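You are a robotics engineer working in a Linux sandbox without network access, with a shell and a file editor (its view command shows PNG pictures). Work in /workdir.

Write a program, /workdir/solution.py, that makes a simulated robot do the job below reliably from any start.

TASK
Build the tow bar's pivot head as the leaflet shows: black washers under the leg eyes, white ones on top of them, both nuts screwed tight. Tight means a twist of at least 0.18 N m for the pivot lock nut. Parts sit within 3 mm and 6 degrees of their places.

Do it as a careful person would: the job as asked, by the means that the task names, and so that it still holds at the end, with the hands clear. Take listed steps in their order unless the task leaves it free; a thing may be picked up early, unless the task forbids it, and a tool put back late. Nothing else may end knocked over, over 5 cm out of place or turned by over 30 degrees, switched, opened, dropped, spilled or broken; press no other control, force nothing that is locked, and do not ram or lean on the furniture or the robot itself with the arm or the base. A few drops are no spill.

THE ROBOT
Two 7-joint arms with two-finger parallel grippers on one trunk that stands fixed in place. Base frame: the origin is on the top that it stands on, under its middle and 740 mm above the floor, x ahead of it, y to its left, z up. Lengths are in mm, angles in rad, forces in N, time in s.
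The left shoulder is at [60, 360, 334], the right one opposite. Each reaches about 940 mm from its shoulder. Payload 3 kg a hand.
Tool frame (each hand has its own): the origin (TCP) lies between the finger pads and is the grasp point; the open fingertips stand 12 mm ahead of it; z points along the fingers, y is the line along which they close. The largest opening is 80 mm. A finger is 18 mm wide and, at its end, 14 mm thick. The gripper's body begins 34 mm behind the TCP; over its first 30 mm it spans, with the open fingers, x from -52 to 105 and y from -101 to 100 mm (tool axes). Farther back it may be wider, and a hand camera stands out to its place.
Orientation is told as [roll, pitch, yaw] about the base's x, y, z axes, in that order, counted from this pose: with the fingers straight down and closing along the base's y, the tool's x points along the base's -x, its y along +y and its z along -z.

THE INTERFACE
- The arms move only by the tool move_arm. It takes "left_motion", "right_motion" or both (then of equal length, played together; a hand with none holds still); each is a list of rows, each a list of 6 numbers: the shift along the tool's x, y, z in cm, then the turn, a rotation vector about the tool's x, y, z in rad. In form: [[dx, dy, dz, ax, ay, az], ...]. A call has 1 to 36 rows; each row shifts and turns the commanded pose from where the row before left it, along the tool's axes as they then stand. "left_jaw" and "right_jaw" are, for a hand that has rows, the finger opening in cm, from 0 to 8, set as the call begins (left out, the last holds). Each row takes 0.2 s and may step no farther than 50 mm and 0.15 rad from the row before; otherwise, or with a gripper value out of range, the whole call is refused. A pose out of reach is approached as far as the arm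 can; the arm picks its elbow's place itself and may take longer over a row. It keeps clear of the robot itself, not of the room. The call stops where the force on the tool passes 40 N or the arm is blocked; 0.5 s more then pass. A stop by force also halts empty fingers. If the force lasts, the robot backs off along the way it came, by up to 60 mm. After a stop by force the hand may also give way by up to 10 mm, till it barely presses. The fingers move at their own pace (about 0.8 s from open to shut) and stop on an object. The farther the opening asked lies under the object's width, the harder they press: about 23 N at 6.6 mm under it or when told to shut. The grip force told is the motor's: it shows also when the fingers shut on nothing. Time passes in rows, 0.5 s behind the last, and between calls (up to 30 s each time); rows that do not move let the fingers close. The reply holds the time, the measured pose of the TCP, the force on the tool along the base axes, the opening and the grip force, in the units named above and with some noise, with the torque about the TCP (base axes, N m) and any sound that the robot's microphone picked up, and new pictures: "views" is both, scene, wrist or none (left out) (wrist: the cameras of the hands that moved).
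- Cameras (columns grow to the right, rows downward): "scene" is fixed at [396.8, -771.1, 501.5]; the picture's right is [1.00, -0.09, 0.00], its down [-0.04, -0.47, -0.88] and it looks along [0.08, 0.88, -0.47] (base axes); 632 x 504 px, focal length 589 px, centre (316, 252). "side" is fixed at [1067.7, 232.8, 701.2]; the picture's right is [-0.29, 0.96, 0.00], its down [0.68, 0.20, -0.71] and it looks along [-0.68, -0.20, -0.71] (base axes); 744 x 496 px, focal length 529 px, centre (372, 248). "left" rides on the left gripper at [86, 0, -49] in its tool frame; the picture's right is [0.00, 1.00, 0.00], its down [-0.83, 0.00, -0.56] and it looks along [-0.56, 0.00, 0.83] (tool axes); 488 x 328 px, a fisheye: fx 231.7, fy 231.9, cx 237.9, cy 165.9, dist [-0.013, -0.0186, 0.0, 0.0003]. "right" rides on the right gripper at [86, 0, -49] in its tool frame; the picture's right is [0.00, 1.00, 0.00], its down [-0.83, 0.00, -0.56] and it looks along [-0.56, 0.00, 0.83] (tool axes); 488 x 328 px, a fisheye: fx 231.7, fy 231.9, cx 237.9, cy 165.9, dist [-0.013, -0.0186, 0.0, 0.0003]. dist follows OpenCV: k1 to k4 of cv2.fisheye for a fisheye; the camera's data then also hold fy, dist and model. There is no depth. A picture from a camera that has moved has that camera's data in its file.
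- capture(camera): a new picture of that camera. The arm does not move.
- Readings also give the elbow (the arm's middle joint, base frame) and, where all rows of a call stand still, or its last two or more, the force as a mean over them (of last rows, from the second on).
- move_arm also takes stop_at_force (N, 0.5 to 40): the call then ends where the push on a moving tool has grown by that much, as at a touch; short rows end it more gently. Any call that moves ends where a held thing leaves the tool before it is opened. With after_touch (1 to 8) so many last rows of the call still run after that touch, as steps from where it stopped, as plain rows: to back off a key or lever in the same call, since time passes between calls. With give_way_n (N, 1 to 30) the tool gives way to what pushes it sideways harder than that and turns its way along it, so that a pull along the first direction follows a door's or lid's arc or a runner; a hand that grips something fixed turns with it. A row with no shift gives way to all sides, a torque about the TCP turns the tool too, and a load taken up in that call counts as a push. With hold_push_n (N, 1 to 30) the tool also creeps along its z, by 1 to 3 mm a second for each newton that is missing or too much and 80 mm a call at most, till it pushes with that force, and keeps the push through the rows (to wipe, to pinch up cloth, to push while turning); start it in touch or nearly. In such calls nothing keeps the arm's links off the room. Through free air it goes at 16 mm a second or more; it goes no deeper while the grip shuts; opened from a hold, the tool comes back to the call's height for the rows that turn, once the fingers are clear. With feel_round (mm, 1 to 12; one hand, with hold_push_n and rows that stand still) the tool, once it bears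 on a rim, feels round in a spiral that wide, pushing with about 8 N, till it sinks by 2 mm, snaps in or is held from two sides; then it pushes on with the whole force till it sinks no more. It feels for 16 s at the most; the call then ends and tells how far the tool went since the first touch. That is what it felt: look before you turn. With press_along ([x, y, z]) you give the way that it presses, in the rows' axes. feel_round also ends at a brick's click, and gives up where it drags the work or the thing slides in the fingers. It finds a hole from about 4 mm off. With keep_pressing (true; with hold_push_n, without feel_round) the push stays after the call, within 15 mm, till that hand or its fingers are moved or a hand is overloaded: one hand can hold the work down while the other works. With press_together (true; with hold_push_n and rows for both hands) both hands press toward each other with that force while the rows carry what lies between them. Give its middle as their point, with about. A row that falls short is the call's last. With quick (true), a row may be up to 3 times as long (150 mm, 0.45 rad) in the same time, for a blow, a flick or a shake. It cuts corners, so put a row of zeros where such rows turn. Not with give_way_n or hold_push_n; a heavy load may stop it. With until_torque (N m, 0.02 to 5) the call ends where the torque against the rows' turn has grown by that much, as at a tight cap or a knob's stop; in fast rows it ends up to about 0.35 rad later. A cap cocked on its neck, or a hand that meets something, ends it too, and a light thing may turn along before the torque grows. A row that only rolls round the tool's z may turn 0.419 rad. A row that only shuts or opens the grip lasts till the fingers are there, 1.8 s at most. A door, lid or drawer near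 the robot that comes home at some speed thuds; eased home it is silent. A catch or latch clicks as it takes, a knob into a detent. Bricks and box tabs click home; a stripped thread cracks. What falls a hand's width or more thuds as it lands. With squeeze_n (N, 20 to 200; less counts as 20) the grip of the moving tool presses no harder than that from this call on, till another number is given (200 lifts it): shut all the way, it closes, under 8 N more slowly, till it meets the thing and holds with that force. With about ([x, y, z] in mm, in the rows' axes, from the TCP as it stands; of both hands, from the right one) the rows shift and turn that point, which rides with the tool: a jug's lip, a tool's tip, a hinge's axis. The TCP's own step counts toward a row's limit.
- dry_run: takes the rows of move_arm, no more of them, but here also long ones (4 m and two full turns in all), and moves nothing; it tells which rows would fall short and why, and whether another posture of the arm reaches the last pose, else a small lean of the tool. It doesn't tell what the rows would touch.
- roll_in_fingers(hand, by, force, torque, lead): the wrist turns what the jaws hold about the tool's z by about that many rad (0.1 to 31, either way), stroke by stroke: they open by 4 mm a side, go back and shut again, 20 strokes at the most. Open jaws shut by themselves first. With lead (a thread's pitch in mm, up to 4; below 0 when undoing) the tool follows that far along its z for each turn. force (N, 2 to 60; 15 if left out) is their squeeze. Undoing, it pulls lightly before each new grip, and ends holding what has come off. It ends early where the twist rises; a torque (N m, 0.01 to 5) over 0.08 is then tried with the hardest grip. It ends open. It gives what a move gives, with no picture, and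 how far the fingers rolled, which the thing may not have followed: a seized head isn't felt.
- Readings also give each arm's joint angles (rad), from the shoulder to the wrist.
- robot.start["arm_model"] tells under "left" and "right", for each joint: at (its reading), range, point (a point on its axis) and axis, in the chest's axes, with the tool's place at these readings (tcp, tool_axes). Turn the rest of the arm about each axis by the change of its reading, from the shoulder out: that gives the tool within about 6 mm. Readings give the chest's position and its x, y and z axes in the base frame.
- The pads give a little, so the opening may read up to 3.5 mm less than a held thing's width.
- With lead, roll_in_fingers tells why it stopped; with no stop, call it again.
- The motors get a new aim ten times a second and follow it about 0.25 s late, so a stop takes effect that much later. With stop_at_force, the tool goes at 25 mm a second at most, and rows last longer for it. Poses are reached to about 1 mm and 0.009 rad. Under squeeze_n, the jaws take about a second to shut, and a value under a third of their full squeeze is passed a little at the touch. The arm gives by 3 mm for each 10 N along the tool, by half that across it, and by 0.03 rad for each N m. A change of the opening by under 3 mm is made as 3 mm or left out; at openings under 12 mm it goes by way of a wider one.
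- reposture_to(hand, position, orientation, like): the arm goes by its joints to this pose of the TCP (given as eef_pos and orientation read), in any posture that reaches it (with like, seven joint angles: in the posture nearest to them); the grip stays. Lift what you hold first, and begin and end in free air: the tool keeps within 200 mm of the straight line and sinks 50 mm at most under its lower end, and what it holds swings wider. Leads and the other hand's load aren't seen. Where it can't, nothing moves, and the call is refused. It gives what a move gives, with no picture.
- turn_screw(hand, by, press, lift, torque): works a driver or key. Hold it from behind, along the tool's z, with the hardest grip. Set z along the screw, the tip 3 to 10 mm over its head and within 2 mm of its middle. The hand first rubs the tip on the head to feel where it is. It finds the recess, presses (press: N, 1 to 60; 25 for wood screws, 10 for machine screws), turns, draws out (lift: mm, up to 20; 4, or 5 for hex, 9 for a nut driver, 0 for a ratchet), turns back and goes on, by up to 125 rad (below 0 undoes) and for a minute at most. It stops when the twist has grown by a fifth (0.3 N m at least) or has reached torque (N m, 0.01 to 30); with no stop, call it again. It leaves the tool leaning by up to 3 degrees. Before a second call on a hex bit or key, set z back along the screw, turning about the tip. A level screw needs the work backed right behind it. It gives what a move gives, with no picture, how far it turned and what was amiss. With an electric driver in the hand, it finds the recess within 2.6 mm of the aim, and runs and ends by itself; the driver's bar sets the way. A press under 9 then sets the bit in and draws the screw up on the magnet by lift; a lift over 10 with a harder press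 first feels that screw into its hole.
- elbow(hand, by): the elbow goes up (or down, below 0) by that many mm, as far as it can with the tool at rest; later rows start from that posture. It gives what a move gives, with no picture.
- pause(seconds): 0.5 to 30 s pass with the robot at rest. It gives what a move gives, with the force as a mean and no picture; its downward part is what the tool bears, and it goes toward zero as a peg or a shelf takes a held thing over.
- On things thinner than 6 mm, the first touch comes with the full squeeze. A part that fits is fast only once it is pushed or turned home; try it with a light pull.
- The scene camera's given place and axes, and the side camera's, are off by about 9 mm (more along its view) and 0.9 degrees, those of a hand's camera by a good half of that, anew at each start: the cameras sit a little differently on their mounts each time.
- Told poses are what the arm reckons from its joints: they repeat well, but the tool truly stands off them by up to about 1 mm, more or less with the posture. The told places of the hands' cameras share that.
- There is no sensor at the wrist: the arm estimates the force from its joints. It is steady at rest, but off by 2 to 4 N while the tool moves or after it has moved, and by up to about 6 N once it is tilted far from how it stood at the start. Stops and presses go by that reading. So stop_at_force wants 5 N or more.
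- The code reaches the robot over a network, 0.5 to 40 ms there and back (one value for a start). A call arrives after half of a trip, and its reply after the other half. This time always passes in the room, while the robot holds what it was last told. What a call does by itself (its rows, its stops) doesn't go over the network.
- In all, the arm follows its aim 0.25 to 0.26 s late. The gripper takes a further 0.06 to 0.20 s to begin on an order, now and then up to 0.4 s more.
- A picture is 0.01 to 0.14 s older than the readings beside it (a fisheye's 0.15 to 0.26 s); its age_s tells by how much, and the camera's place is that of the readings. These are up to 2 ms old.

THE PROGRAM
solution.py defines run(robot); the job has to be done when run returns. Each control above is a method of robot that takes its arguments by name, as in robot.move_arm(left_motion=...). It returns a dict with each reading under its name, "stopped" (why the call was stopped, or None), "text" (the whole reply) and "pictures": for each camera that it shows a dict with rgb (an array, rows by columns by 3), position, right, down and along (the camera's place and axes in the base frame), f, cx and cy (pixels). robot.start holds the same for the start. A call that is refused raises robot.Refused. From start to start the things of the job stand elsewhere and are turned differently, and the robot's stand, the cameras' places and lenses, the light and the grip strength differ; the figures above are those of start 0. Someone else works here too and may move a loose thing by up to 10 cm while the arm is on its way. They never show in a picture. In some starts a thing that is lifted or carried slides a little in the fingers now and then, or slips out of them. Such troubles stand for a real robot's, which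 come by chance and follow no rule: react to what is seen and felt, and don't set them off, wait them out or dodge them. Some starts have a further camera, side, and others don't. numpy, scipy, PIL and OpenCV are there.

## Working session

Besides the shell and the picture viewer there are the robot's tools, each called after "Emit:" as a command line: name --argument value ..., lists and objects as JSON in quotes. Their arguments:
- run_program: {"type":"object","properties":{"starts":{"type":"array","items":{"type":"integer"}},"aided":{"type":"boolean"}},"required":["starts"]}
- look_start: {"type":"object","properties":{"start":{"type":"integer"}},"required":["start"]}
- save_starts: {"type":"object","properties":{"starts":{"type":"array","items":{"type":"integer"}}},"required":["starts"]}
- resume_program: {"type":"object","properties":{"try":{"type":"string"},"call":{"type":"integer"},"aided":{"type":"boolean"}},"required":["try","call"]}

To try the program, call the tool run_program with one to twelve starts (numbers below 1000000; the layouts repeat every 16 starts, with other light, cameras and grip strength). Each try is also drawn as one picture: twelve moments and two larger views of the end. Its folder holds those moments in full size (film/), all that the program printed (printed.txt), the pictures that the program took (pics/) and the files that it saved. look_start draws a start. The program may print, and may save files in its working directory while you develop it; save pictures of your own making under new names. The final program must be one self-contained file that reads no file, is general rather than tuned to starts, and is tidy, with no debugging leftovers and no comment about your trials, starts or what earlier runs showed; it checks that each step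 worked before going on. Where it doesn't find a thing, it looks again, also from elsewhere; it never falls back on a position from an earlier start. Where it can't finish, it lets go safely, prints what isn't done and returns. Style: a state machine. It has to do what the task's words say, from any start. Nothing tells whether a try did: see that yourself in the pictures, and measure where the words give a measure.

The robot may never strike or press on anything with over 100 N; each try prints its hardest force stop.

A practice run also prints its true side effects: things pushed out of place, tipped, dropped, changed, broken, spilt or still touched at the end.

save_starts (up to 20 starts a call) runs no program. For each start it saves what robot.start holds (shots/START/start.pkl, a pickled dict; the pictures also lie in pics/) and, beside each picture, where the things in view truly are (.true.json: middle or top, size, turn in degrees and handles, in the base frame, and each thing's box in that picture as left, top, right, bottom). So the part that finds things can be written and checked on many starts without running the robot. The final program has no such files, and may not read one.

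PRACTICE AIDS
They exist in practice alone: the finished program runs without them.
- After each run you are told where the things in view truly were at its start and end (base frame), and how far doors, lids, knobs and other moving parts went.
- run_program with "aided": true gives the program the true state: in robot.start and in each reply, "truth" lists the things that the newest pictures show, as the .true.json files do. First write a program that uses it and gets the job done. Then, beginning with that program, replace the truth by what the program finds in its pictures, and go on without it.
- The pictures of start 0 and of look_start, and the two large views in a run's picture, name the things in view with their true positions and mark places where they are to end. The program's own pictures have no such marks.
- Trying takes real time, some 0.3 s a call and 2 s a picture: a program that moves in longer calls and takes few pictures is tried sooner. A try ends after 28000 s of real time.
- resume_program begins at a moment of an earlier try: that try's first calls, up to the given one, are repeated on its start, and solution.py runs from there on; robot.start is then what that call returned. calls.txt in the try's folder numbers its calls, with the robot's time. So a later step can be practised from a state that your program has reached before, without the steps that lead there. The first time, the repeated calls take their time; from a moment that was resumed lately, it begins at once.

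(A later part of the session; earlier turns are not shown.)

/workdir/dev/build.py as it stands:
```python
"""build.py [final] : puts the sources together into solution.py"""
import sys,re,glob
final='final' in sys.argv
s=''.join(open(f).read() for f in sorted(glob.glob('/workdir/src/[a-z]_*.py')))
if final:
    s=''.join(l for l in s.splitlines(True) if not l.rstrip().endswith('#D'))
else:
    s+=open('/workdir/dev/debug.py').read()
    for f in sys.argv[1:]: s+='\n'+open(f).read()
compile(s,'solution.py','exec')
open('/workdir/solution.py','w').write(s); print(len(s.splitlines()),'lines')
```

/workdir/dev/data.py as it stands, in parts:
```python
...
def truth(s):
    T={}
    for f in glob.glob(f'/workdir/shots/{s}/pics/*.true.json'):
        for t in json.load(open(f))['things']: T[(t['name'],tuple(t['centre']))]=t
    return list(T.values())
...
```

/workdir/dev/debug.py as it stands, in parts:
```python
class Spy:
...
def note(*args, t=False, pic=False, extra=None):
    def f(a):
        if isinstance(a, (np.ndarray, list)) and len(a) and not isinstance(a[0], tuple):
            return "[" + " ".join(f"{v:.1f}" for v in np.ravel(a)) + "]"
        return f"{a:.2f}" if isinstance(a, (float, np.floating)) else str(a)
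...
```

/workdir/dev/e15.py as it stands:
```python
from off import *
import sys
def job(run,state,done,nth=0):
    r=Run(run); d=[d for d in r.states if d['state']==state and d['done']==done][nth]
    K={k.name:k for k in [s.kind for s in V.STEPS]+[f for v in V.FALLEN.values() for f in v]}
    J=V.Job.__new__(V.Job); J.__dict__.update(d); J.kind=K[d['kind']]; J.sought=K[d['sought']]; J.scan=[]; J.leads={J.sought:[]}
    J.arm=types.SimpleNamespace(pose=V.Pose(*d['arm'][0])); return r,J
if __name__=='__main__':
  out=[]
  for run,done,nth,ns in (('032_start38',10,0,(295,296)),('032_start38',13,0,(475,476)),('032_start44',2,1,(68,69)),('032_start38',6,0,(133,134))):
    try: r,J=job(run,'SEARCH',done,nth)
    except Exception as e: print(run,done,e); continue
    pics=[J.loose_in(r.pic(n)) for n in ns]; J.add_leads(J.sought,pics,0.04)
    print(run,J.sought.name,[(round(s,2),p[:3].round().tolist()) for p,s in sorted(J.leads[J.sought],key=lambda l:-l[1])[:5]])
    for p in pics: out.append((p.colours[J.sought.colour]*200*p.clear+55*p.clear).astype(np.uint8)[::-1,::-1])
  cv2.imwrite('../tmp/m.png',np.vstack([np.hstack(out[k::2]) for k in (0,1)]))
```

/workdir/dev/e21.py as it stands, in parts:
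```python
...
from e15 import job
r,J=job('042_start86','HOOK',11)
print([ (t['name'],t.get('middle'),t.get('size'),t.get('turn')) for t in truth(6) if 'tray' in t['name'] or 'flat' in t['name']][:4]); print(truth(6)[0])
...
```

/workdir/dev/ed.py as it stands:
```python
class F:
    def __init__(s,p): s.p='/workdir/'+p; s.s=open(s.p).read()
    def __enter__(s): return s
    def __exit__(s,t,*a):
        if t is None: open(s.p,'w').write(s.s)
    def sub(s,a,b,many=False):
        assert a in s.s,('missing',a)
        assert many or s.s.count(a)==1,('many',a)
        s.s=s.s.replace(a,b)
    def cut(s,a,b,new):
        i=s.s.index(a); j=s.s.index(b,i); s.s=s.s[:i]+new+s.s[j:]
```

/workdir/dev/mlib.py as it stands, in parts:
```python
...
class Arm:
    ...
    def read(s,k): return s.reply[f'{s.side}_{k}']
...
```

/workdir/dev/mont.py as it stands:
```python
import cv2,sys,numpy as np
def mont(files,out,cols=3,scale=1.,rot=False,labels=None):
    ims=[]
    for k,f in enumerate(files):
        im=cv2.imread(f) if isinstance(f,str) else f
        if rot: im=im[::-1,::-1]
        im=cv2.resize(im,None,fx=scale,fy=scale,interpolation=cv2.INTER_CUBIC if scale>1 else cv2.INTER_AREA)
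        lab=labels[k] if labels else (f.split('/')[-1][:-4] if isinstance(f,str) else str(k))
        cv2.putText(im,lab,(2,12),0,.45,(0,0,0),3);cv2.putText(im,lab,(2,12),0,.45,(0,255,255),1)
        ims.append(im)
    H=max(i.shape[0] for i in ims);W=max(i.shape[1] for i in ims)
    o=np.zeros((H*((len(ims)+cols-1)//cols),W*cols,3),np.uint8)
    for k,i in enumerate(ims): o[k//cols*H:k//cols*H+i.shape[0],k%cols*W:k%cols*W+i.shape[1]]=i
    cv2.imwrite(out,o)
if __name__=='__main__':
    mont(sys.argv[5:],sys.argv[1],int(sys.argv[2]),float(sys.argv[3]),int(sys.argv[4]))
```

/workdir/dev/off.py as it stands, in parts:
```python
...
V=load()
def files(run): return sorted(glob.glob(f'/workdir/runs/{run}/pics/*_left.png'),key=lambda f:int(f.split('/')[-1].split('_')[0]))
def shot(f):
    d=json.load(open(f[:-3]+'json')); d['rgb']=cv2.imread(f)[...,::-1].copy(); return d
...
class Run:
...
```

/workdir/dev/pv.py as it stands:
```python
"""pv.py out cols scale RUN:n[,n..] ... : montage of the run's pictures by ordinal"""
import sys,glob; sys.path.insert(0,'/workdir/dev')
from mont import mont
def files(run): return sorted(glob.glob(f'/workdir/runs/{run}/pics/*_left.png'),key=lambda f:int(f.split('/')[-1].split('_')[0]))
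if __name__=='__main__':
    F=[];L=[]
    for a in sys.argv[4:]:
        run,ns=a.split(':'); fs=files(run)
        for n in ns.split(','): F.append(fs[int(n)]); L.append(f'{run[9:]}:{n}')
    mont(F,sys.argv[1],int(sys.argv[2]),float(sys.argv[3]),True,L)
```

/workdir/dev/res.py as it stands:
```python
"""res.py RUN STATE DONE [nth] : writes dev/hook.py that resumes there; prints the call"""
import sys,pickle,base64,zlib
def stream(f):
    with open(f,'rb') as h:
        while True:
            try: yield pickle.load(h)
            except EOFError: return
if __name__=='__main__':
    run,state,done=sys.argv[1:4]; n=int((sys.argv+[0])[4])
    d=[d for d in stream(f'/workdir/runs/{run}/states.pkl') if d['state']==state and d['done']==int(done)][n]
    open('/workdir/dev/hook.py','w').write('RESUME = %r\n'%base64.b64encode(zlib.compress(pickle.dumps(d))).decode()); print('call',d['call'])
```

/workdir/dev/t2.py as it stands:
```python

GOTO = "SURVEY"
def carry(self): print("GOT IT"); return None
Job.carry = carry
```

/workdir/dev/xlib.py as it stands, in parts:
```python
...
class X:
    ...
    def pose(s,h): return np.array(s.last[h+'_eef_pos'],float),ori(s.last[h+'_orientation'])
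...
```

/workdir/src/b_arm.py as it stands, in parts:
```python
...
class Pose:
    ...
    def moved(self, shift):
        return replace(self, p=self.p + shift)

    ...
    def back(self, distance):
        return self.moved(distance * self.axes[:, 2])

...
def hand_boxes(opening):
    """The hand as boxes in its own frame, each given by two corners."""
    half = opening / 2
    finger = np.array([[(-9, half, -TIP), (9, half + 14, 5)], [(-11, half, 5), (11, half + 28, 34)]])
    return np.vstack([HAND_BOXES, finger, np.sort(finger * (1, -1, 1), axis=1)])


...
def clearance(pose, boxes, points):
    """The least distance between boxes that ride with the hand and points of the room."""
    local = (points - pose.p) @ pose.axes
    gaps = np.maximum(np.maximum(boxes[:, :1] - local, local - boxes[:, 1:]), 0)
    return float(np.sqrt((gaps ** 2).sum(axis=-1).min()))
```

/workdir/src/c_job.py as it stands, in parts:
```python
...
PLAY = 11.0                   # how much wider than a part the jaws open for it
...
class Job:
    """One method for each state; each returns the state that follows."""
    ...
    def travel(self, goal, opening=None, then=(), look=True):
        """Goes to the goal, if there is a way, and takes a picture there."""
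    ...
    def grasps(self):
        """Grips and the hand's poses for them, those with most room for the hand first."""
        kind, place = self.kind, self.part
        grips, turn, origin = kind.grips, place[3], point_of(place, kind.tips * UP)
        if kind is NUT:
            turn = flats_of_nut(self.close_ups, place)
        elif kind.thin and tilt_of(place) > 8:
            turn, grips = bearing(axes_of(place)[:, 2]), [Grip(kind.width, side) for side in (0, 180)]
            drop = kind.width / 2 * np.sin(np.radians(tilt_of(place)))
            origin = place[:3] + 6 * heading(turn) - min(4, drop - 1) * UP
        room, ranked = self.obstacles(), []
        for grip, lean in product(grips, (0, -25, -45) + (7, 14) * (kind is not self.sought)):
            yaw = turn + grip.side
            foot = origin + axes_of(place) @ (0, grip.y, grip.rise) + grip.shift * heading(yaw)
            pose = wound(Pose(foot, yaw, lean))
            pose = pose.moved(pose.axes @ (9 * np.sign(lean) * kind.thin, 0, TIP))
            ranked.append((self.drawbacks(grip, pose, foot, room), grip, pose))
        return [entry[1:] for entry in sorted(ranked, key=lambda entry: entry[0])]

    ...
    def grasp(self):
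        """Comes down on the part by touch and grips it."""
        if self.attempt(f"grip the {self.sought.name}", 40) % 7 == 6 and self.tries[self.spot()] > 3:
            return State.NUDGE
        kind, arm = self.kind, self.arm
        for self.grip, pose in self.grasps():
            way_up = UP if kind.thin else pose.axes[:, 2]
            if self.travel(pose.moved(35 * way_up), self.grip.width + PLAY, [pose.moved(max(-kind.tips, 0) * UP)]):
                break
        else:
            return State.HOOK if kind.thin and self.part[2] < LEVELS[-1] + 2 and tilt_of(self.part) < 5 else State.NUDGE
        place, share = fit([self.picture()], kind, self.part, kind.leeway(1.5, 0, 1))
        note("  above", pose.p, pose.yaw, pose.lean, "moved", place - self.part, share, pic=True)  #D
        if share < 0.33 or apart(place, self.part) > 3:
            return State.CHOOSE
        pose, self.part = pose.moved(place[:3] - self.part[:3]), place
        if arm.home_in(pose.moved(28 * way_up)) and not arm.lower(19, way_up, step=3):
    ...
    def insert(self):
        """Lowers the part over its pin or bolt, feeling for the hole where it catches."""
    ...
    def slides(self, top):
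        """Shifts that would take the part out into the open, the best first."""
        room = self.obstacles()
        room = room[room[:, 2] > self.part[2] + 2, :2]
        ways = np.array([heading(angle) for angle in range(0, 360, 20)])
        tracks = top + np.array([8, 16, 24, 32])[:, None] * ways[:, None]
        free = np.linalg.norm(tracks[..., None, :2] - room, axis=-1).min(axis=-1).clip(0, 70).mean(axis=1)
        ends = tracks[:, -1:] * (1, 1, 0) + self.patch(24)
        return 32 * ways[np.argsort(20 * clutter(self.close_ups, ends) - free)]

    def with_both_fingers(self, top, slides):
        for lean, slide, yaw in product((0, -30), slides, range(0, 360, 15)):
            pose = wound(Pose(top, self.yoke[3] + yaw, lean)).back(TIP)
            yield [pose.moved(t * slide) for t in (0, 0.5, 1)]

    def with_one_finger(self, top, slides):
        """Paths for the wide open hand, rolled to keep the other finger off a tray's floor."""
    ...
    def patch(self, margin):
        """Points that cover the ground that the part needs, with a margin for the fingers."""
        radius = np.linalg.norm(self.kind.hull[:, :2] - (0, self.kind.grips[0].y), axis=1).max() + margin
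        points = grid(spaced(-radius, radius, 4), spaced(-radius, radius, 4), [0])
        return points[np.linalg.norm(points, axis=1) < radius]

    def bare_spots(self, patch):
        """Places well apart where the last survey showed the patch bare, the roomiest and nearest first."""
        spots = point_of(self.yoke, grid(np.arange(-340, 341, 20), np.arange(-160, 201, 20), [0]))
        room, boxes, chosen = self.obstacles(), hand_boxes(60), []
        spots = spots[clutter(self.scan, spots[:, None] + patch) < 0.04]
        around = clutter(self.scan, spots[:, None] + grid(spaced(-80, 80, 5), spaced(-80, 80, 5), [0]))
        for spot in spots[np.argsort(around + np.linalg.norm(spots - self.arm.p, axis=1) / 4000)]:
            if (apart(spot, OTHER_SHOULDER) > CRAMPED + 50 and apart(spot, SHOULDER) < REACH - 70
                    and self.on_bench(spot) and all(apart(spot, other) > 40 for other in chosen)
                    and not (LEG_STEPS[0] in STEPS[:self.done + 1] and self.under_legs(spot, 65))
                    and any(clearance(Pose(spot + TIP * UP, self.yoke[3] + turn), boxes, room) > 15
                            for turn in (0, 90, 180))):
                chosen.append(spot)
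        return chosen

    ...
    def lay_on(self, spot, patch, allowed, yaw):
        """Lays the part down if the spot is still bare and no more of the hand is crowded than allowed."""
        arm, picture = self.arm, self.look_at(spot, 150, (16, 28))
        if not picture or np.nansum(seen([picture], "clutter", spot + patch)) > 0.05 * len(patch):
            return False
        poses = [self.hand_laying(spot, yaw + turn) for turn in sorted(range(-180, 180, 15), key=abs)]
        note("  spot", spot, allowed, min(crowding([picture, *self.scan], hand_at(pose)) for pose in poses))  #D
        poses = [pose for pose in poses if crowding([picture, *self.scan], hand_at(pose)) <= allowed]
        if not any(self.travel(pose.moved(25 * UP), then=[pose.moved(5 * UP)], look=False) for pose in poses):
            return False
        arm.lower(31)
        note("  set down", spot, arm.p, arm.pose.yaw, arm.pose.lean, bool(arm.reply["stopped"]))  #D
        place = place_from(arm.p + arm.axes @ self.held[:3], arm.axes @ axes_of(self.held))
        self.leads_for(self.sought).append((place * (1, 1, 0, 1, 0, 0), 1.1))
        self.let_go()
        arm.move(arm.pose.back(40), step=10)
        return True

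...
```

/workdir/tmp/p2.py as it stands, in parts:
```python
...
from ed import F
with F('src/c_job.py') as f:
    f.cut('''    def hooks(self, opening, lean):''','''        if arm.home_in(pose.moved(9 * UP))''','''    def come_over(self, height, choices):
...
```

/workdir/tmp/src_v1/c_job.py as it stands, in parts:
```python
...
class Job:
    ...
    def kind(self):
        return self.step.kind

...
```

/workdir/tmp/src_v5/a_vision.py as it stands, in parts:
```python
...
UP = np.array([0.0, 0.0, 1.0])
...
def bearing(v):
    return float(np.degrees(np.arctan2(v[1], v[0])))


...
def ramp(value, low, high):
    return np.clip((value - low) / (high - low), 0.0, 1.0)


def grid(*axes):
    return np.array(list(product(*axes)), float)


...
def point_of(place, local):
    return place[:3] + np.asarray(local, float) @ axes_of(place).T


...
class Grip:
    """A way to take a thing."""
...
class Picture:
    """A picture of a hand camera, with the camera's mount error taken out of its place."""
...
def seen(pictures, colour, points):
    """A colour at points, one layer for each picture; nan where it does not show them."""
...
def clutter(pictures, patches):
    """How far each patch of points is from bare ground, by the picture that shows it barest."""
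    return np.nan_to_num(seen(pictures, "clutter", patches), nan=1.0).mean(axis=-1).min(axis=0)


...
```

```bash
cd /workdir && ls runs/044_start86/pics | wc -l; ls runs/044_start86/pics | head -5; python3 dev/pv.py tmp/m.png 3 1.2 044_start86:17,20,24,25,26,27,29,31,35; grep -h -o "pivot washer tray middle[^;]*" -r runs/*/printed.txt | head -3; python3 - <<'E'
import sys; sys.path.insert(0,'dev')
from data import truth
for t in truth(6): print(t['name'],t['centre'],t['size'],t['yaw'])
E
```

```text
74
1095_left.json
1095_left.png
1097_left.json
1097_left.png
1116_left.json
tow bar yoke [374.0, 8.0, 37.0] [156.0, 197.0, 73.0] 48.0
pivot bushing [134.0, -148.0, 20.0] [24.0, 24.0, 31.0] 45.0
black thrust washer [290.0, -283.0, 15.0] [46.0, 46.0, 4.0] 45.0
leg eye [614.0, 110.0, 16.0] [46.0, 115.0, 23.0] 45.0
white thrust washer [237.0, -230.0, 15.0] [46.0, 46.0, 4.0] 45.0
pivot bolt washer [142.0, -276.0, 2.0] [30.0, 30.0, 3.0] 73.0
pivot bushing [219.0, -64.0, 20.0] [24.0, 24.0, 31.0] 45.0
black thrust washer [354.0, -219.0, 15.0] [46.0, 46.0, 4.0] 45.0
leg eye [668.0, 164.0, 16.0] [46.0, 115.0, 23.0] 45.0
white thrust washer [301.0, -166.0, 15.0] [46.0, 46.0, 4.0] 45.0
pivot bolt washer [231.0, 68.0, 2.0] [30.0, 30.0, 3.0] -83.0
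leg bumper [177.0, -106.0, 18.0] [26.0, 26.0, 28.0] 45.0
yoke top plate [569.0, 251.0, 17.0] [144.0, 50.0, 8.0] 45.0
pivot lock nut [749.0, 176.0, 12.0] [24.0, 28.0, 16.0] 45.0
pivot lock nut [696.0, 229.0, 12.0] [24.0, 28.0, 16.0] 45.0
brown bullet plug [546.0, 443.0, 7.0] [13.0, 13.0, 52.0] -135.0
```

View /workdir/tmp/m.png

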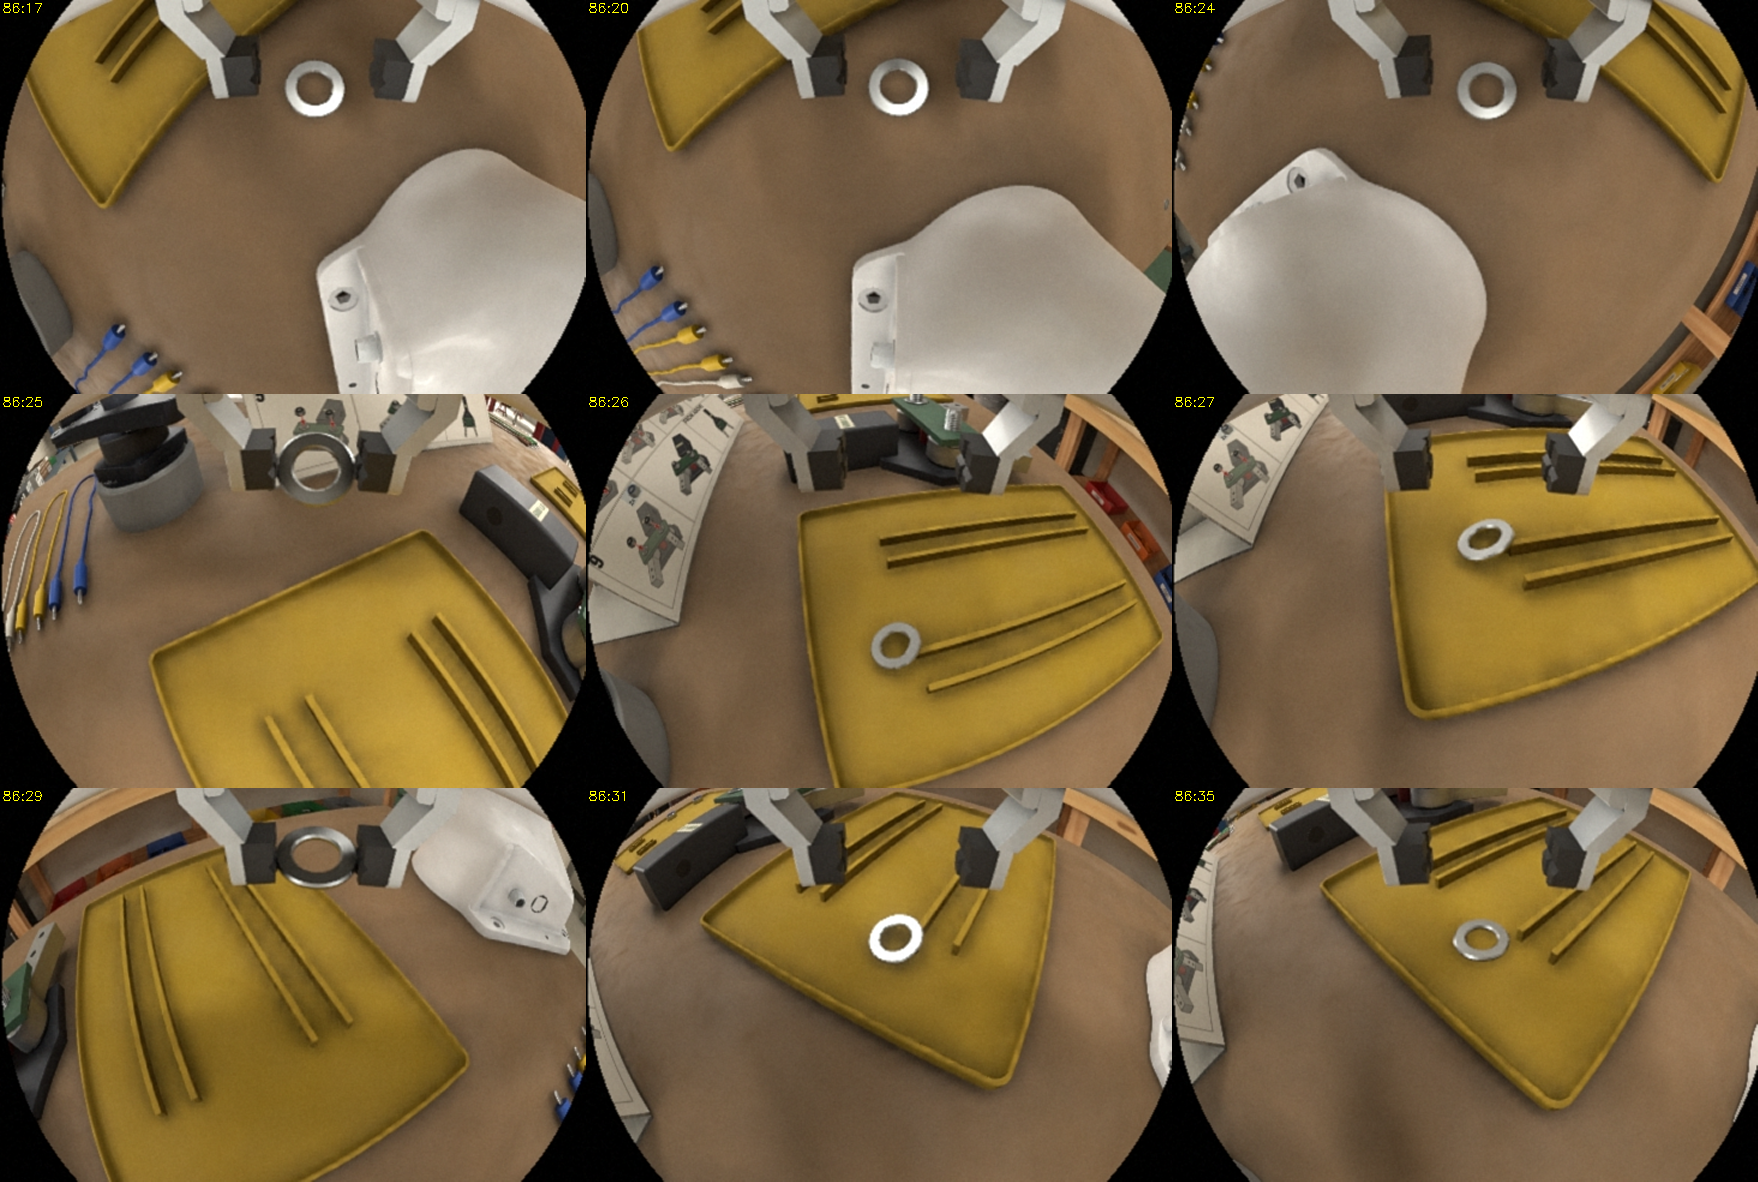

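```bash
cd /workdir/dev && cat > e22.py <<'E'
from off import *
import glob
# clutter of patches on real set-down pictures and scan pictures
r=Run('042_start86'); fs=files('044_start86')
def pic(n): return V.Picture(shot(fs[n]),r.mount,r.bench)
J=V.Job.__new__(V.Job); J.kind=V.WASHER
spot=np.array([186.5,-120.5,0])
for m in (24,14,6):
    p=J.patch(m); print(m,[round(float(V.clutter([pic(n)],(spot+p)[None])[0]),3) for n in (25,29)],[round(float(V.clutter([pic(n)],(spot+p)[None])[0]),3) for n in range(1,11)])
for run in ('042_start81','042_start82','042_start83','042_start84','042_start85','042_start86','042_start87','042_start89','042_start94','042_start95'):
    r=Run(run); scan=[r.pic(n) for n in range(1,11)]
    spots=V.point_of(r.yoke,V.grid(np.arange(-340,341,20),np.arange(-160,201,20),[0]))
    c=V.clutter(scan,spots[:,None]+J.patch(24))
    # close picture noise
    print(run,[int((c<t).sum()) for t in (0.002,0.005,0.01,0.02,0.04)])
E
python3 e22.py; grep -h "spot\|set down" ../runs/04[02]*/log.txt | cut -c1-100 | head -30
```

```text
24 [0.044, 0.042] [1.0, 0.086, 0.015, 1.0, 1.0, 1.0, 0.046, 0.626, 0.339, 0.09]
14 [0.036, 0.037] [1.0, 0.015, 0.0, 1.0, 1.0, 1.0, 0.0, 0.653, 0.185, 0.027]
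6 [0.035, 0.023] [1.0, 0.0, 0.0, 1.0, 1.0, 1.0, 0.0, 0.716, 0.056, 0.0]
042_start81 [74, 88, 98, 111, 123]
042_start82 [61, 67, 77, 80, 90]
042_start83 [97, 104, 110, 118, 130]
042_start84 [65, 72, 85, 90, 99]
042_start85 [84, 92, 104, 119, 139]
042_start86 [107, 112, 117, 125, 136]
042_start87 [100, 109, 115, 127, 142]
042_start89 [91, 99, 108, 121, 133]
042_start94 [89, 99, 103, 107, 128]
042_start95 [93, 100, 104, 107, 131]
  spot [385.7 121.8 0.0] 0 0
  set down [385.7 121.8 0.0] [382.7 121.9 15.6] -15.00 -24.69 True
  spot [536.9 -65.0 0.0] 0 0
  set down [536.9 -65.0 0.0] [540.0 -64.0 13.8] 24.73 15.46 True
  spot [402.5 82.9 0.0] 0 0
  set down [402.5 82.9 0.0] [403.8 83.3 12.2] -180.00 -0.23 True
  spot [378.0 140.7 0.0] 0 0
  set down [378.0 140.7 0.0] [375.8 141.8 15.1] -15.00 -25.10 True
  spot [403.5 -194.6 0.0] 0 0
  set down [403.5 -194.6 0.0] [399.7 -194.7 15.5] 0.00 -25.50 True
  spot [170.1 -28.9 0.0] 0 0
  set down [170.1 -28.9 0.0] [166.8 -30.2 15.3] -15.00 -25.10 True
  spot [374.0 149.7 0.0] 0 0
  set down [374.0 149.7 0.0] [375.8 148.4 15.5] 0.00 -44.58 True
  spot [372.0 150.1 0.0] 0 0
  set down [372.0 150.1 0.0] [374.3 152.0 22.5] 46.11 -7.71 True
  spot [195.8 -128.0 0.0] 0 0
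  set down [195.8 -128.0 0.0] [187.1 -121.0 19.3] 50.00 -35.18 True
  spot [418.2 155.8 0.0] 0 0
  set down [418.2 155.8 0.0] [415.2 155.6 14.6] -182.12 21.46 True
  spot [396.4 159.1 0.0] 0 0
  set down [396.4 159.1 0.0] [396.4 159.3 12.5] 30.00 0.11 True
  spot [260.3 12.7 0.0] 0 0
  set down [260.3 12.7 0.0] [259.5 10.7 15.4] -104.18 -41.31 True
  spot [419.1 179.9 0.0] 0 0
  spot [273.5 10.2 0.0] 0 0
  set down [273.5 10.2 0.0] [276.6 11.4 14.9] 10.08 20.62 True
  spot [412.0 178.5 0.0] 0 0
  set down [412.0 178.5 0.0] [412.1 178.6 12.7] 15.00 -0.11 True
  spot [386.7 122.8 0.0] 0 0
```

```bash
cd /workdir && cat > tmp/p3.py <<'E'
import sys; sys.path.insert(0,'dev')
from ed import F
with F('src/c_job.py') as f:
    f.sub('''spots = spots[clutter(self.scan, spots[:, None] + patch) < 0.04]''','''spots = spots[clutter(self.scan, spots[:, None] + patch) < 0.01]''')
    f.sub('''        if not picture or np.nansum(seen([picture], "clutter", spot + patch)) > 0.05 * len(patch):
''','''        if picture: note("  bare?", spot, np.nansum(seen([picture], "clutter", spot + patch)) / len(patch), pic=True)  #D
        if not picture or np.nanmean(seen([picture], "clutter", spot + patch)) > 0.015 + allowed / 1000:
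''')
    f.sub('''            if self.travel(pose.moved(35 * way_up), self.grip.width + PLAY, [pose.moved(max(-kind.tips, 0) * UP)]):
''','''            way_down = [pose.moved(28 * way_up), pose.moved(max(-kind.tips, 0) * UP)]
            if self.travel(pose.back(35), self.grip.width + PLAY, way_down):
''')
    f.cut('''        tracks = top + np.array([8, 16''','''    def with_both_fingers''','''        tracks = top + np.array([8, 16, 24, 32, 45])[:, None] * ways[:, None]
        free = np.linalg.norm(tracks[..., None, :2] - room, axis=-1).min(axis=-1).clip(0, 70).mean(axis=1)
        ground = tracks - self.kind.height * UP
        crowded = clutter(self.close_ups, ground[:, -2:-1] + self.patch(24))
        barred = ramp(clutter(self.close_ups, ground[:, -1:] + self.patch(6)), 0.03, 0.1)
        return 32 * ways[np.argsort(20 * crowded + 30 * barred - free)]

''')
E
python3 tmp/p3.py; cd dev; cat > e23.py <<'E'
from off import *
from e15 import job
r,J=job('042_start86','HOOK',11)
J.close_ups=[r.pic(83),r.pic(84)]; J.grip=V.Grip(30)
top=J.part[:3]+3*V.UP
S=J.slides(top); print([round(V.bearing(s)) for s in S])
for p in list(J.with_one_finger(top,S[:12]))[:40]: print(round(V.bearing(p[-1].p-p[0].p)),p[0].yaw,p[0].roll,p[0].p.round(1),round(V.clearance(p[0],V.hand_boxes(80),V.ROBOT_POINTS)))
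E
python3 e23.py
```

```text
[120, -40, 140, -60, 160, -20, -80, 40, 20, 60, 80, 0, 100, 180, -100, -160, -120, -140]
120 -280.0 -4 [ 189.1 -280.5   21.6] 37
120 4.999999999999986 4 [ 140.5 -227.4   21.6] 32
120 -285.0 -4 [ 188.3 -284.4   21.6] 31
120 -1.4210854715202004e-14 4 [ 144.5 -227.3   21.6] 27
120 4.999999999999986 4 [ 144.7 -223.1   21.6] 38
120 -285.0 -4 [ 192.5 -280.1   21.6] 36
120 -290.0 -4 [ 191.3 -283.9   21.6] 31
120 44.999999999999986 4 [ 116.1 -236.    21.6] 14
-40 9.999999999999986 4 [ 136.6 -227.9   21.6] 37
-40 -280.0 -4 [ 189.1 -280.5   21.6] 37
-40 -275.0 -4 [ 189.6 -276.5   21.6] 34
-40 14.999999999999986 4 [ 132.6 -228.7   21.6] 34
-40 9.999999999999986 4 [ 140.7 -223.6   21.6] 42
-40 -280.0 -4 [ 193.3 -276.2   21.6] 42
-40 14.999999999999986 4 [ 136.8 -224.4   21.6] 39
-40 -285.0 -4 [ 192.5 -280.1   21.6] 36
140 -280.0 -4 [ 189.1 -280.5   21.6] 37
140 -275.0 -4 [ 189.6 -276.5   21.6] 34
140 4.999999999999986 4 [ 140.5 -227.4   21.6] 32
140 -285.0 -4 [ 188.3 -284.4   21.6] 31
140 -280.0 -4 [ 193.3 -276.2   21.6] 42
140 -275.0 -4 [ 193.8 -272.2   21.6] 39
140 4.999999999999986 4 [ 144.7 -223.1   21.6] 38
140 -285.0 -4 [ 192.5 -280.1   21.6] 36
-60 9.999999999999986 4 [ 136.6 -227.9   21.6] 37
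-60 -280.0 -4 [ 189.1 -280.5   21.6] 37
-60 -275.0 -4 [ 189.6 -276.5   21.6] 34
-60 4.999999999999986 4 [ 140.5 -227.4   21.6] 32
-60 9.999999999999986 4 [ 140.7 -223.6   21.6] 42
-60 -280.0 -4 [ 193.3 -276.2   21.6] 42
-60 -275.0 -4 [ 193.8 -272.2   21.6] 39
-60 14.999999999999986 4 [ 136.8 -224.4   21.6] 39
160 -275.0 -4 [ 189.6 -276.5   21.6] 34
160 -270.0 -4 [ 189.7 -272.5   21.6] 29
160 -1.4210854715202004e-14 4 [ 144.5 -227.3   21.6] 27
160 34.999999999999986 4 [ 118.1 -235.3   21.6] 15
160 -280.0 -4 [ 193.3 -276.2   21.6] 42
160 -275.0 -4 [ 193.8 -272.2   21.6] 39
160 4.999999999999986 4 [ 144.7 -223.1   21.6] 38
160 39.999999999999986 4 [ 119.1 -233.3   21.6] 17
```

```bash
cd /workdir && python3 dev/build.py dev/hook.py dev/t2.py
```

```text
1826 lines
```

Emit:
resume_program --try "042_start86" --call 353

```text
start 86: the program ran to its end; ended at 793 s after 735 calls; force stops 1, the hardest at 40 N; side effects: pv washer0 is still touched; picture: runs/045_start86/film.png
truly, at the start (base frame, mm): tow bar yoke middle [374.0, 8.0, 37.0], turned 48.0 degrees; pivot bushing middle [134.0, -148.0, 20.0], turned 45.0 degrees; black thrust washer middle [290.0, -283.0, 15.0], turned 45.0 degrees; leg eye middle [614.0, 110.0, 16.0], turned 45.0 degrees; white thrust washer middle [237.0, -230.0, 15.0], turned 45.0 degrees; pivot bolt washer middle [142.0, -276.0, 2.0], turned 73.0 degrees; pivot bushing middle [219.0, -64.0, 20.0], turned 45.0 degrees; black thrust washer middle [354.0, -219.0, 15.0], turned 45.0 degrees; leg eye middle [668.0, 164.0, 16.0], turned 45.0 degrees; white thrust washer middle [301.0, -166.0, 15.0], turned 45.0 degrees; pivot bolt washer middle [231.0, 68.0, 2.0], turned -83.0 degrees; leg bumper middle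 [177.0, -106.0, 18.0], turned 45.0 degrees; yoke top plate middle [569.0, 251.0, 17.0], turned 45.0 degrees; pivot lock nut middle [749.0, 176.0, 12.0], turned 45.0 degrees; pivot lock nut middle [696.0, 229.0, 12.0], turned 45.0 degrees; brown bullet plug middle [546.0, 443.0, 7.0], turned -135.0 degrees
truly, at the end (base frame, mm): tow bar yoke middle [374.0, 8.0, 37.0], turned 48.0 degrees; black thrust washer middle [393.0, -70.0, 14.0], turned 170.0 degrees; leg eye middle [409.0, -100.0, 27.0], turned 30.0 degrees; white thrust washer middle [454.0, -2.0, 41.0], turned -73.0 degrees; pivot bolt washer middle [457.0, 119.0, 17.0], turned 72.0 degrees; black thrust washer middle [454.0, -2.0, 14.0], turned -72.0 degrees; leg eye middle [485.0, -16.0, 27.0], turned 65.0 degrees; white thrust washer middle [393.0, -71.0, 41.0], turned 169.0 degrees; pivot bolt washer middle [454.0, -2.0, 53.0], turned 10.0 degrees; leg bumper middle [424.0, -37.0, 26.0], turned 93.0 degrees; yoke top plate middle [423.0, -36.0, 47.0], turned 48.0 degrees; pivot lock nut middle [749.0, 176.0, 12.0], turned 45.0 degrees; pivot lock nut middle [696.0, 229.0, 12.0], turned 45.0 degrees; pivot leg tray middle [629.0, 191.0, 7.0], turned 45.0 degrees; pivot head leaflet middle [194.0, 241.0, 133.0], turned 45.0 degrees; brown bullet plug middle [546.0, 443.0, 7.0], turned -135.0 degrees
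GOT IT
```

```bash
cd /workdir; cut -c1-200 runs/045_start86/log.txt | head -80
```

```text
SURVEY 11 t=0 #0
CHOOSE 11 t=592 #20
bolt washer [(0.8, 141, -277), (0.57, 141, -275), (0.52, 141, -276)]
INSPECT 11 t=592 #20
  lt washer [141.5 -275.8 0.3 0.0] 1.84 leaning [141.4 -275.9 0.1 0.0 -1.2 -0.6] 1.84 pic12
GRASP 11 t=601 #45
HOOK 11 t=601 #124
NUDGE 11 t=616 #355
  nudged [136.8 -227.8 21.6] 10.00 -38 [-22.4 38.8 0.0] [-22.3 38.6 -0.6] [0.2 -3.1 4.9]
SEARCH 11 t=650 #374
  looked about pic14
CHOOSE 11 t=660 #379
bolt washer [(0.65, 120, -240), (0.48, 119, -239), (0.36, 697, 230)]
INSPECT 11 t=660 #379
  lt washer [119.7 -239.3 -0.1 0.0] 1.76 leaning [119.6 -239.4 -0.2 0.0 0.0 0.7] 1.76 pic16
GRASP 11 t=670 #404
  above [125.0 -234.0 12.2] 45.00 -45 moved [-0.1 -0.1 0.0 0.0 0.0 0.0] 0.81 pic17
  down [-0.7 -0.3 3.3] True [0.8 -2.1 -0.1]
  gripped 0.00 9.80 [6.5 -0.4 -16.2 -44.9 -0.2 -44.6]
RECOVER 11 t=699 #511
  recover [124.1 -234.4 16.1] 0.00
SEARCH 11 t=702 #513
  looked about pic19
CHOOSE 11 t=717 #520
bolt washer [(0.78, 110, -248), (0.65, 110, -247), (0.36, 697, 230)]
INSPECT 11 t=717 #520
  lt washer [110.8 -247.7 0.1 0.0] 1.76 leaning [110.7 -247.8 -0.1 0.0 0.6 0.2] 1.76 pic21
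GRASP 11 t=724 #527
HOOK 11 t=724 #599
  touch [103.0 -227.2 15.3] 25.00 -42 30.20 [1.1 -0.1 -0.2] [0.6 -2.4 0.6]
  shut [1.0 -0.2 -0.1] [0.2 -1.5 -1.0] 5.30
SET_DOWN 11 t=755 #713
  bare? [456.3 121.3 0.0] 0.00 pic22
  spot [456.3 121.3 0.0] 0 0
  set down [456.3 121.3 0.0] [453.7 132.9 15.3] 25.00 -41.71 True
CHOOSE 11 t=772 #720
bolt washer [(1.1, 457, 122), (0.36, 697, 230), (0.3, 763, 168)]
INSPECT 11 t=772 #720
  lt washer [457.2 118.4 0.4 0.0] 1.56 leaning [457.2 118.4 0.4 0.0 -0.4 0.5] 1.55 pic24
GRASP 11 t=776 #724
  above [457.4 118.5 9.5] -105.00 0 moved [-0.1 0.0 0.0 0.0 0.0 0.0] 0.92 pic25
  down [0.3 -0.3 2.8] True [0.4 0.2 0.5]
  !! 734 move_arm stopped in row 1 (left hand): the force on the tool passed its limit at 40 N (the readings are from after the stop); the commanded pose is now the measured one
  gripped 29.00 17.80 [-0.1 0.3 -12.5 105.5 -0.0 -0.4]
CARRY 11 t=793 #735
```

```bash
cd /workdir && cat > tmp/p4.py <<'E'
import sys; sys.path.insert(0,'dev')
from ed import F
with F('src/c_job.py') as f:
    f.sub('''            yaw = turn + grip.side
''','''            if kind.thin and lean and grip.shift:
                continue  # the pads' corners would squeeze the ring out
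            yaw = turn + grip.side
''')
E
python3 tmp/p4.py; cp -r src tmp/src_v6; python3 dev/build.py final; awk 'length>110 {n++} length>120 {m++} length>100 {k++} END {print k,n,m}' solution.py; python3 -m pyflakes solution.py; python3 -m black --version; python3 -m pycodestyle --version;  awk 'length>110 {print FILENAME":"FNR": "length}' src/*.py | wc -l
python3 - <<'E'
import re,collections
s=open('/workdir/solution.py').read()
names=set(re.findall(r'def (\w+)',s))|set(re.findall(r'\b([A-Z][A-Z_]{2,})\b',s))|set(re.findall(r'self\.(\w+)',s))
for n in sorted(names):
    c=len(re.findall(r'\b'+n+r'\b',s))
    if c<2: print(n,c)
E
```

```text
1723 lines
79 19 2
27
INTER_CUBIC 1
INTER_LINEAR 1
ZXY 1
calibrate 1
carry 1
choose 1
finish 1
give_up 1
grasp 1
hook 1
insert 1
inspect 1
locate 1
nudge 1
prepare 1
press 1
recover 1
release 1
screw 1
search 1
set_down 1
straighten 1
verify 1
python3.13: No module named pyflakes
python3.13: No module named black
python3.13: No module named pycodestyle
```

```bash
cd /workdir && awk 'length>104 {print FNR": "$0}' solution.py
```

```text
128:     return tuple(Grip(width, side, y, shift, rise) for rise, y, shift, side in product(rises, spots, shifts, sides))
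193: BUMPER = Kind("red bumper", "red", 28, radius=15, level=4, tips=19, grips=grips(24, rises=(0, 3)), give=6,
199: BLACK = Kind("black thrust washer", "dark", 4, THRUST_EDGES, radius=23, level=13, tips=-3.5, grips=grips(46))
200: WHITE = Kind("white thrust washer", "white", 4, THRUST_EDGES, radius=23, level=13, tips=-2.2, grips=grips(46))
205:            grips=grips(25, (-90, 90), (-34, -47, -60)) + grips(45, [*range(-45, 46, 15), *range(135, 226, 15)]))
220:     ways = grips(24, (-90, 90), shifts=ASIDE) + grips(length, (0, 180), shifts=ASIDE, rises=(0, 6, 2 * radius - 13))
221:     return Kind(f"fallen {kind.name}", kind.colour, 2 * radius, lying(radius, length), radius=15, period=180,
230:                details=(arch(11.1, 7.8, 12, range(30, 151, 12)), lines(rectangle(13.8, -8, 5.6), 12, NEAR, 2)),
233:           Kind("upturned lock nut", "grey", 16, [lines(HEXAGON, 15, FAR, 6), lines(HEXAGON, 1, NEAR, 6)],
234:                details=(circle(-8, 16),), radius=13, period=60, tips=7, grips=grips(24, range(0, 360, 60)))]}
296:         steps = [np.hypot(*np.gradient(cv2.GaussianBlur(image, (0, 0), 1.0))) for image in (green, yellow / 2)]
314:         mask, hull = np.zeros_like(self.clear), cv2.convexHull(self.project(points).round().astype(np.int32))
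515:     guesses = (np.array([*(place[:3] + sight * (level - place[2]) / sight[2]), place[3], 0, 0]) for level in levels)
516:     return best(assess(pictures, kind, guess, kind.leeway(4, 6, 4), (5, 3, 2, 1.5)) for guess in guesses)
680:     return apart(pose.p, SHOULDER) < REACH and abs(pose.yaw - easy_yaw(pose.p)) < 152 + 0.7 * abs(pose.lean)
857:     return np.vstack([circle(radius, z, x=middle[0], y=middle[1])[:, :3] for z in spaced(low, high, 20)])
1032:         return picture.without(picture.silhouette(self.arm.p + point_of(self.held, self.kind.hull) @ self.arm.axes.T))
1040:             elif step.kind is self.sought or {step.kind.colour, self.sought.colour}.isdisjoint({"red", "orange"}):
1055:         if clearance(goal, boxes, room) < 3 or any(clearance(pose, boxes, above_tips(pose, room)) < 2 for pose in then):
1117:                  for place, score in finds(pictures, form, 5) + finds(pictures, form, 8, DECK, self.on_deck)]
1123:         self.leads[self.sought] = [lead for lead in self.leads_for(self.sought) if apart(lead[0], place) > 22]
1136:         views += [(picture.without(np.any([picture.silhouette(part) for part in parts], axis=0)), YOKE.edges[low])
1138:         yoke, share = adjust(lambda at: [(*each, at) for each in views], self.yoke, YOKE.leeway(1.5, 0, 0.6), (4, 3, 2, 1.5))
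1196:         values, share = adjust(scene(far + high + low), guess, spread, (8, 6, 4, 3, 2, 1.5, 1.5), values)
1214:             self.part, score = best(lead for lead in self.leads_for(WASHER) if self.under_legs(lead[0], 40))
1281:         in_the_way = clutter(self.close_ups + self.scan * kind.lies, foot + prints @ Pose(foot, pose.yaw).axes.T)
1310:             return State.HOOK if kind.thin and self.part[2] < LEVELS[-1] + 2 and tilt_of(self.part) < 5 else State.NUDGE
1317:         leeway = 6 if not kind.thin and kind is not self.sought else 2.2 + max(-kind.tips, 0) * (tilt_of(place) < 8)
1360:             held, share = best([(held, share), self.see_in_hand(picture, 3), self.see_in_hand(picture, 6)])
1476:             caught, merit = best(assess(pictures, kind, guess, kind.leeway(2, 2, 4, 5)) for guess in guesses)
1492:         return next((step for step in LEG_STEPS if step.x == self.step.x and step in STEPS[:self.done + 1]), None)
1532:         return sorted(filter(within_reach, poses), key=lambda pose: -clearance(pose, boxes, room))[:count]
1536:         prints = [grid(np.sign(pose.lean) * spaced(-10, 4, 2), side * (y + spaced(0, 8, 2)), [0]) for y in distances]
1561:                                            * (apart(pose.p, self.part) - self.kind.radius + wall / 2), (0, 0, 0)))
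1572:         free = np.linalg.norm(tracks[..., None, :2] - room, axis=-1).min(axis=-1).clip(0, 70).mean(axis=1)
1589:                 if all(self.bare_beside(pose.moved(t * slide), side, (85, 95)) for t in (0, 0.5, 1, 1.4)):
1615:         radius = np.linalg.norm(self.kind.hull[:, :2] - (0, self.kind.grips[0].y), axis=1).max() + margin
1620:         """Places well apart where the last survey showed the patch bare, the roomiest and nearest first."""
1647:         """Lays the part down if the spot is still bare and no more of the hand is crowded than allowed."""
1653:         if not any(self.travel(pose.moved(25 * UP), then=[pose.moved(5 * UP)], look=False) for pose in poses):
1667:             if self.holds() and any(self.lay_on(spot, patch, allowed, yaw) for spot in self.bare_spots(patch)[:8]):
1677:         if self.kind is self.step.kind and apart(self.arm.p, self.seat_of(self.step)) < 6 + np.hypot(self.grip.y, self.grip.shift):
```

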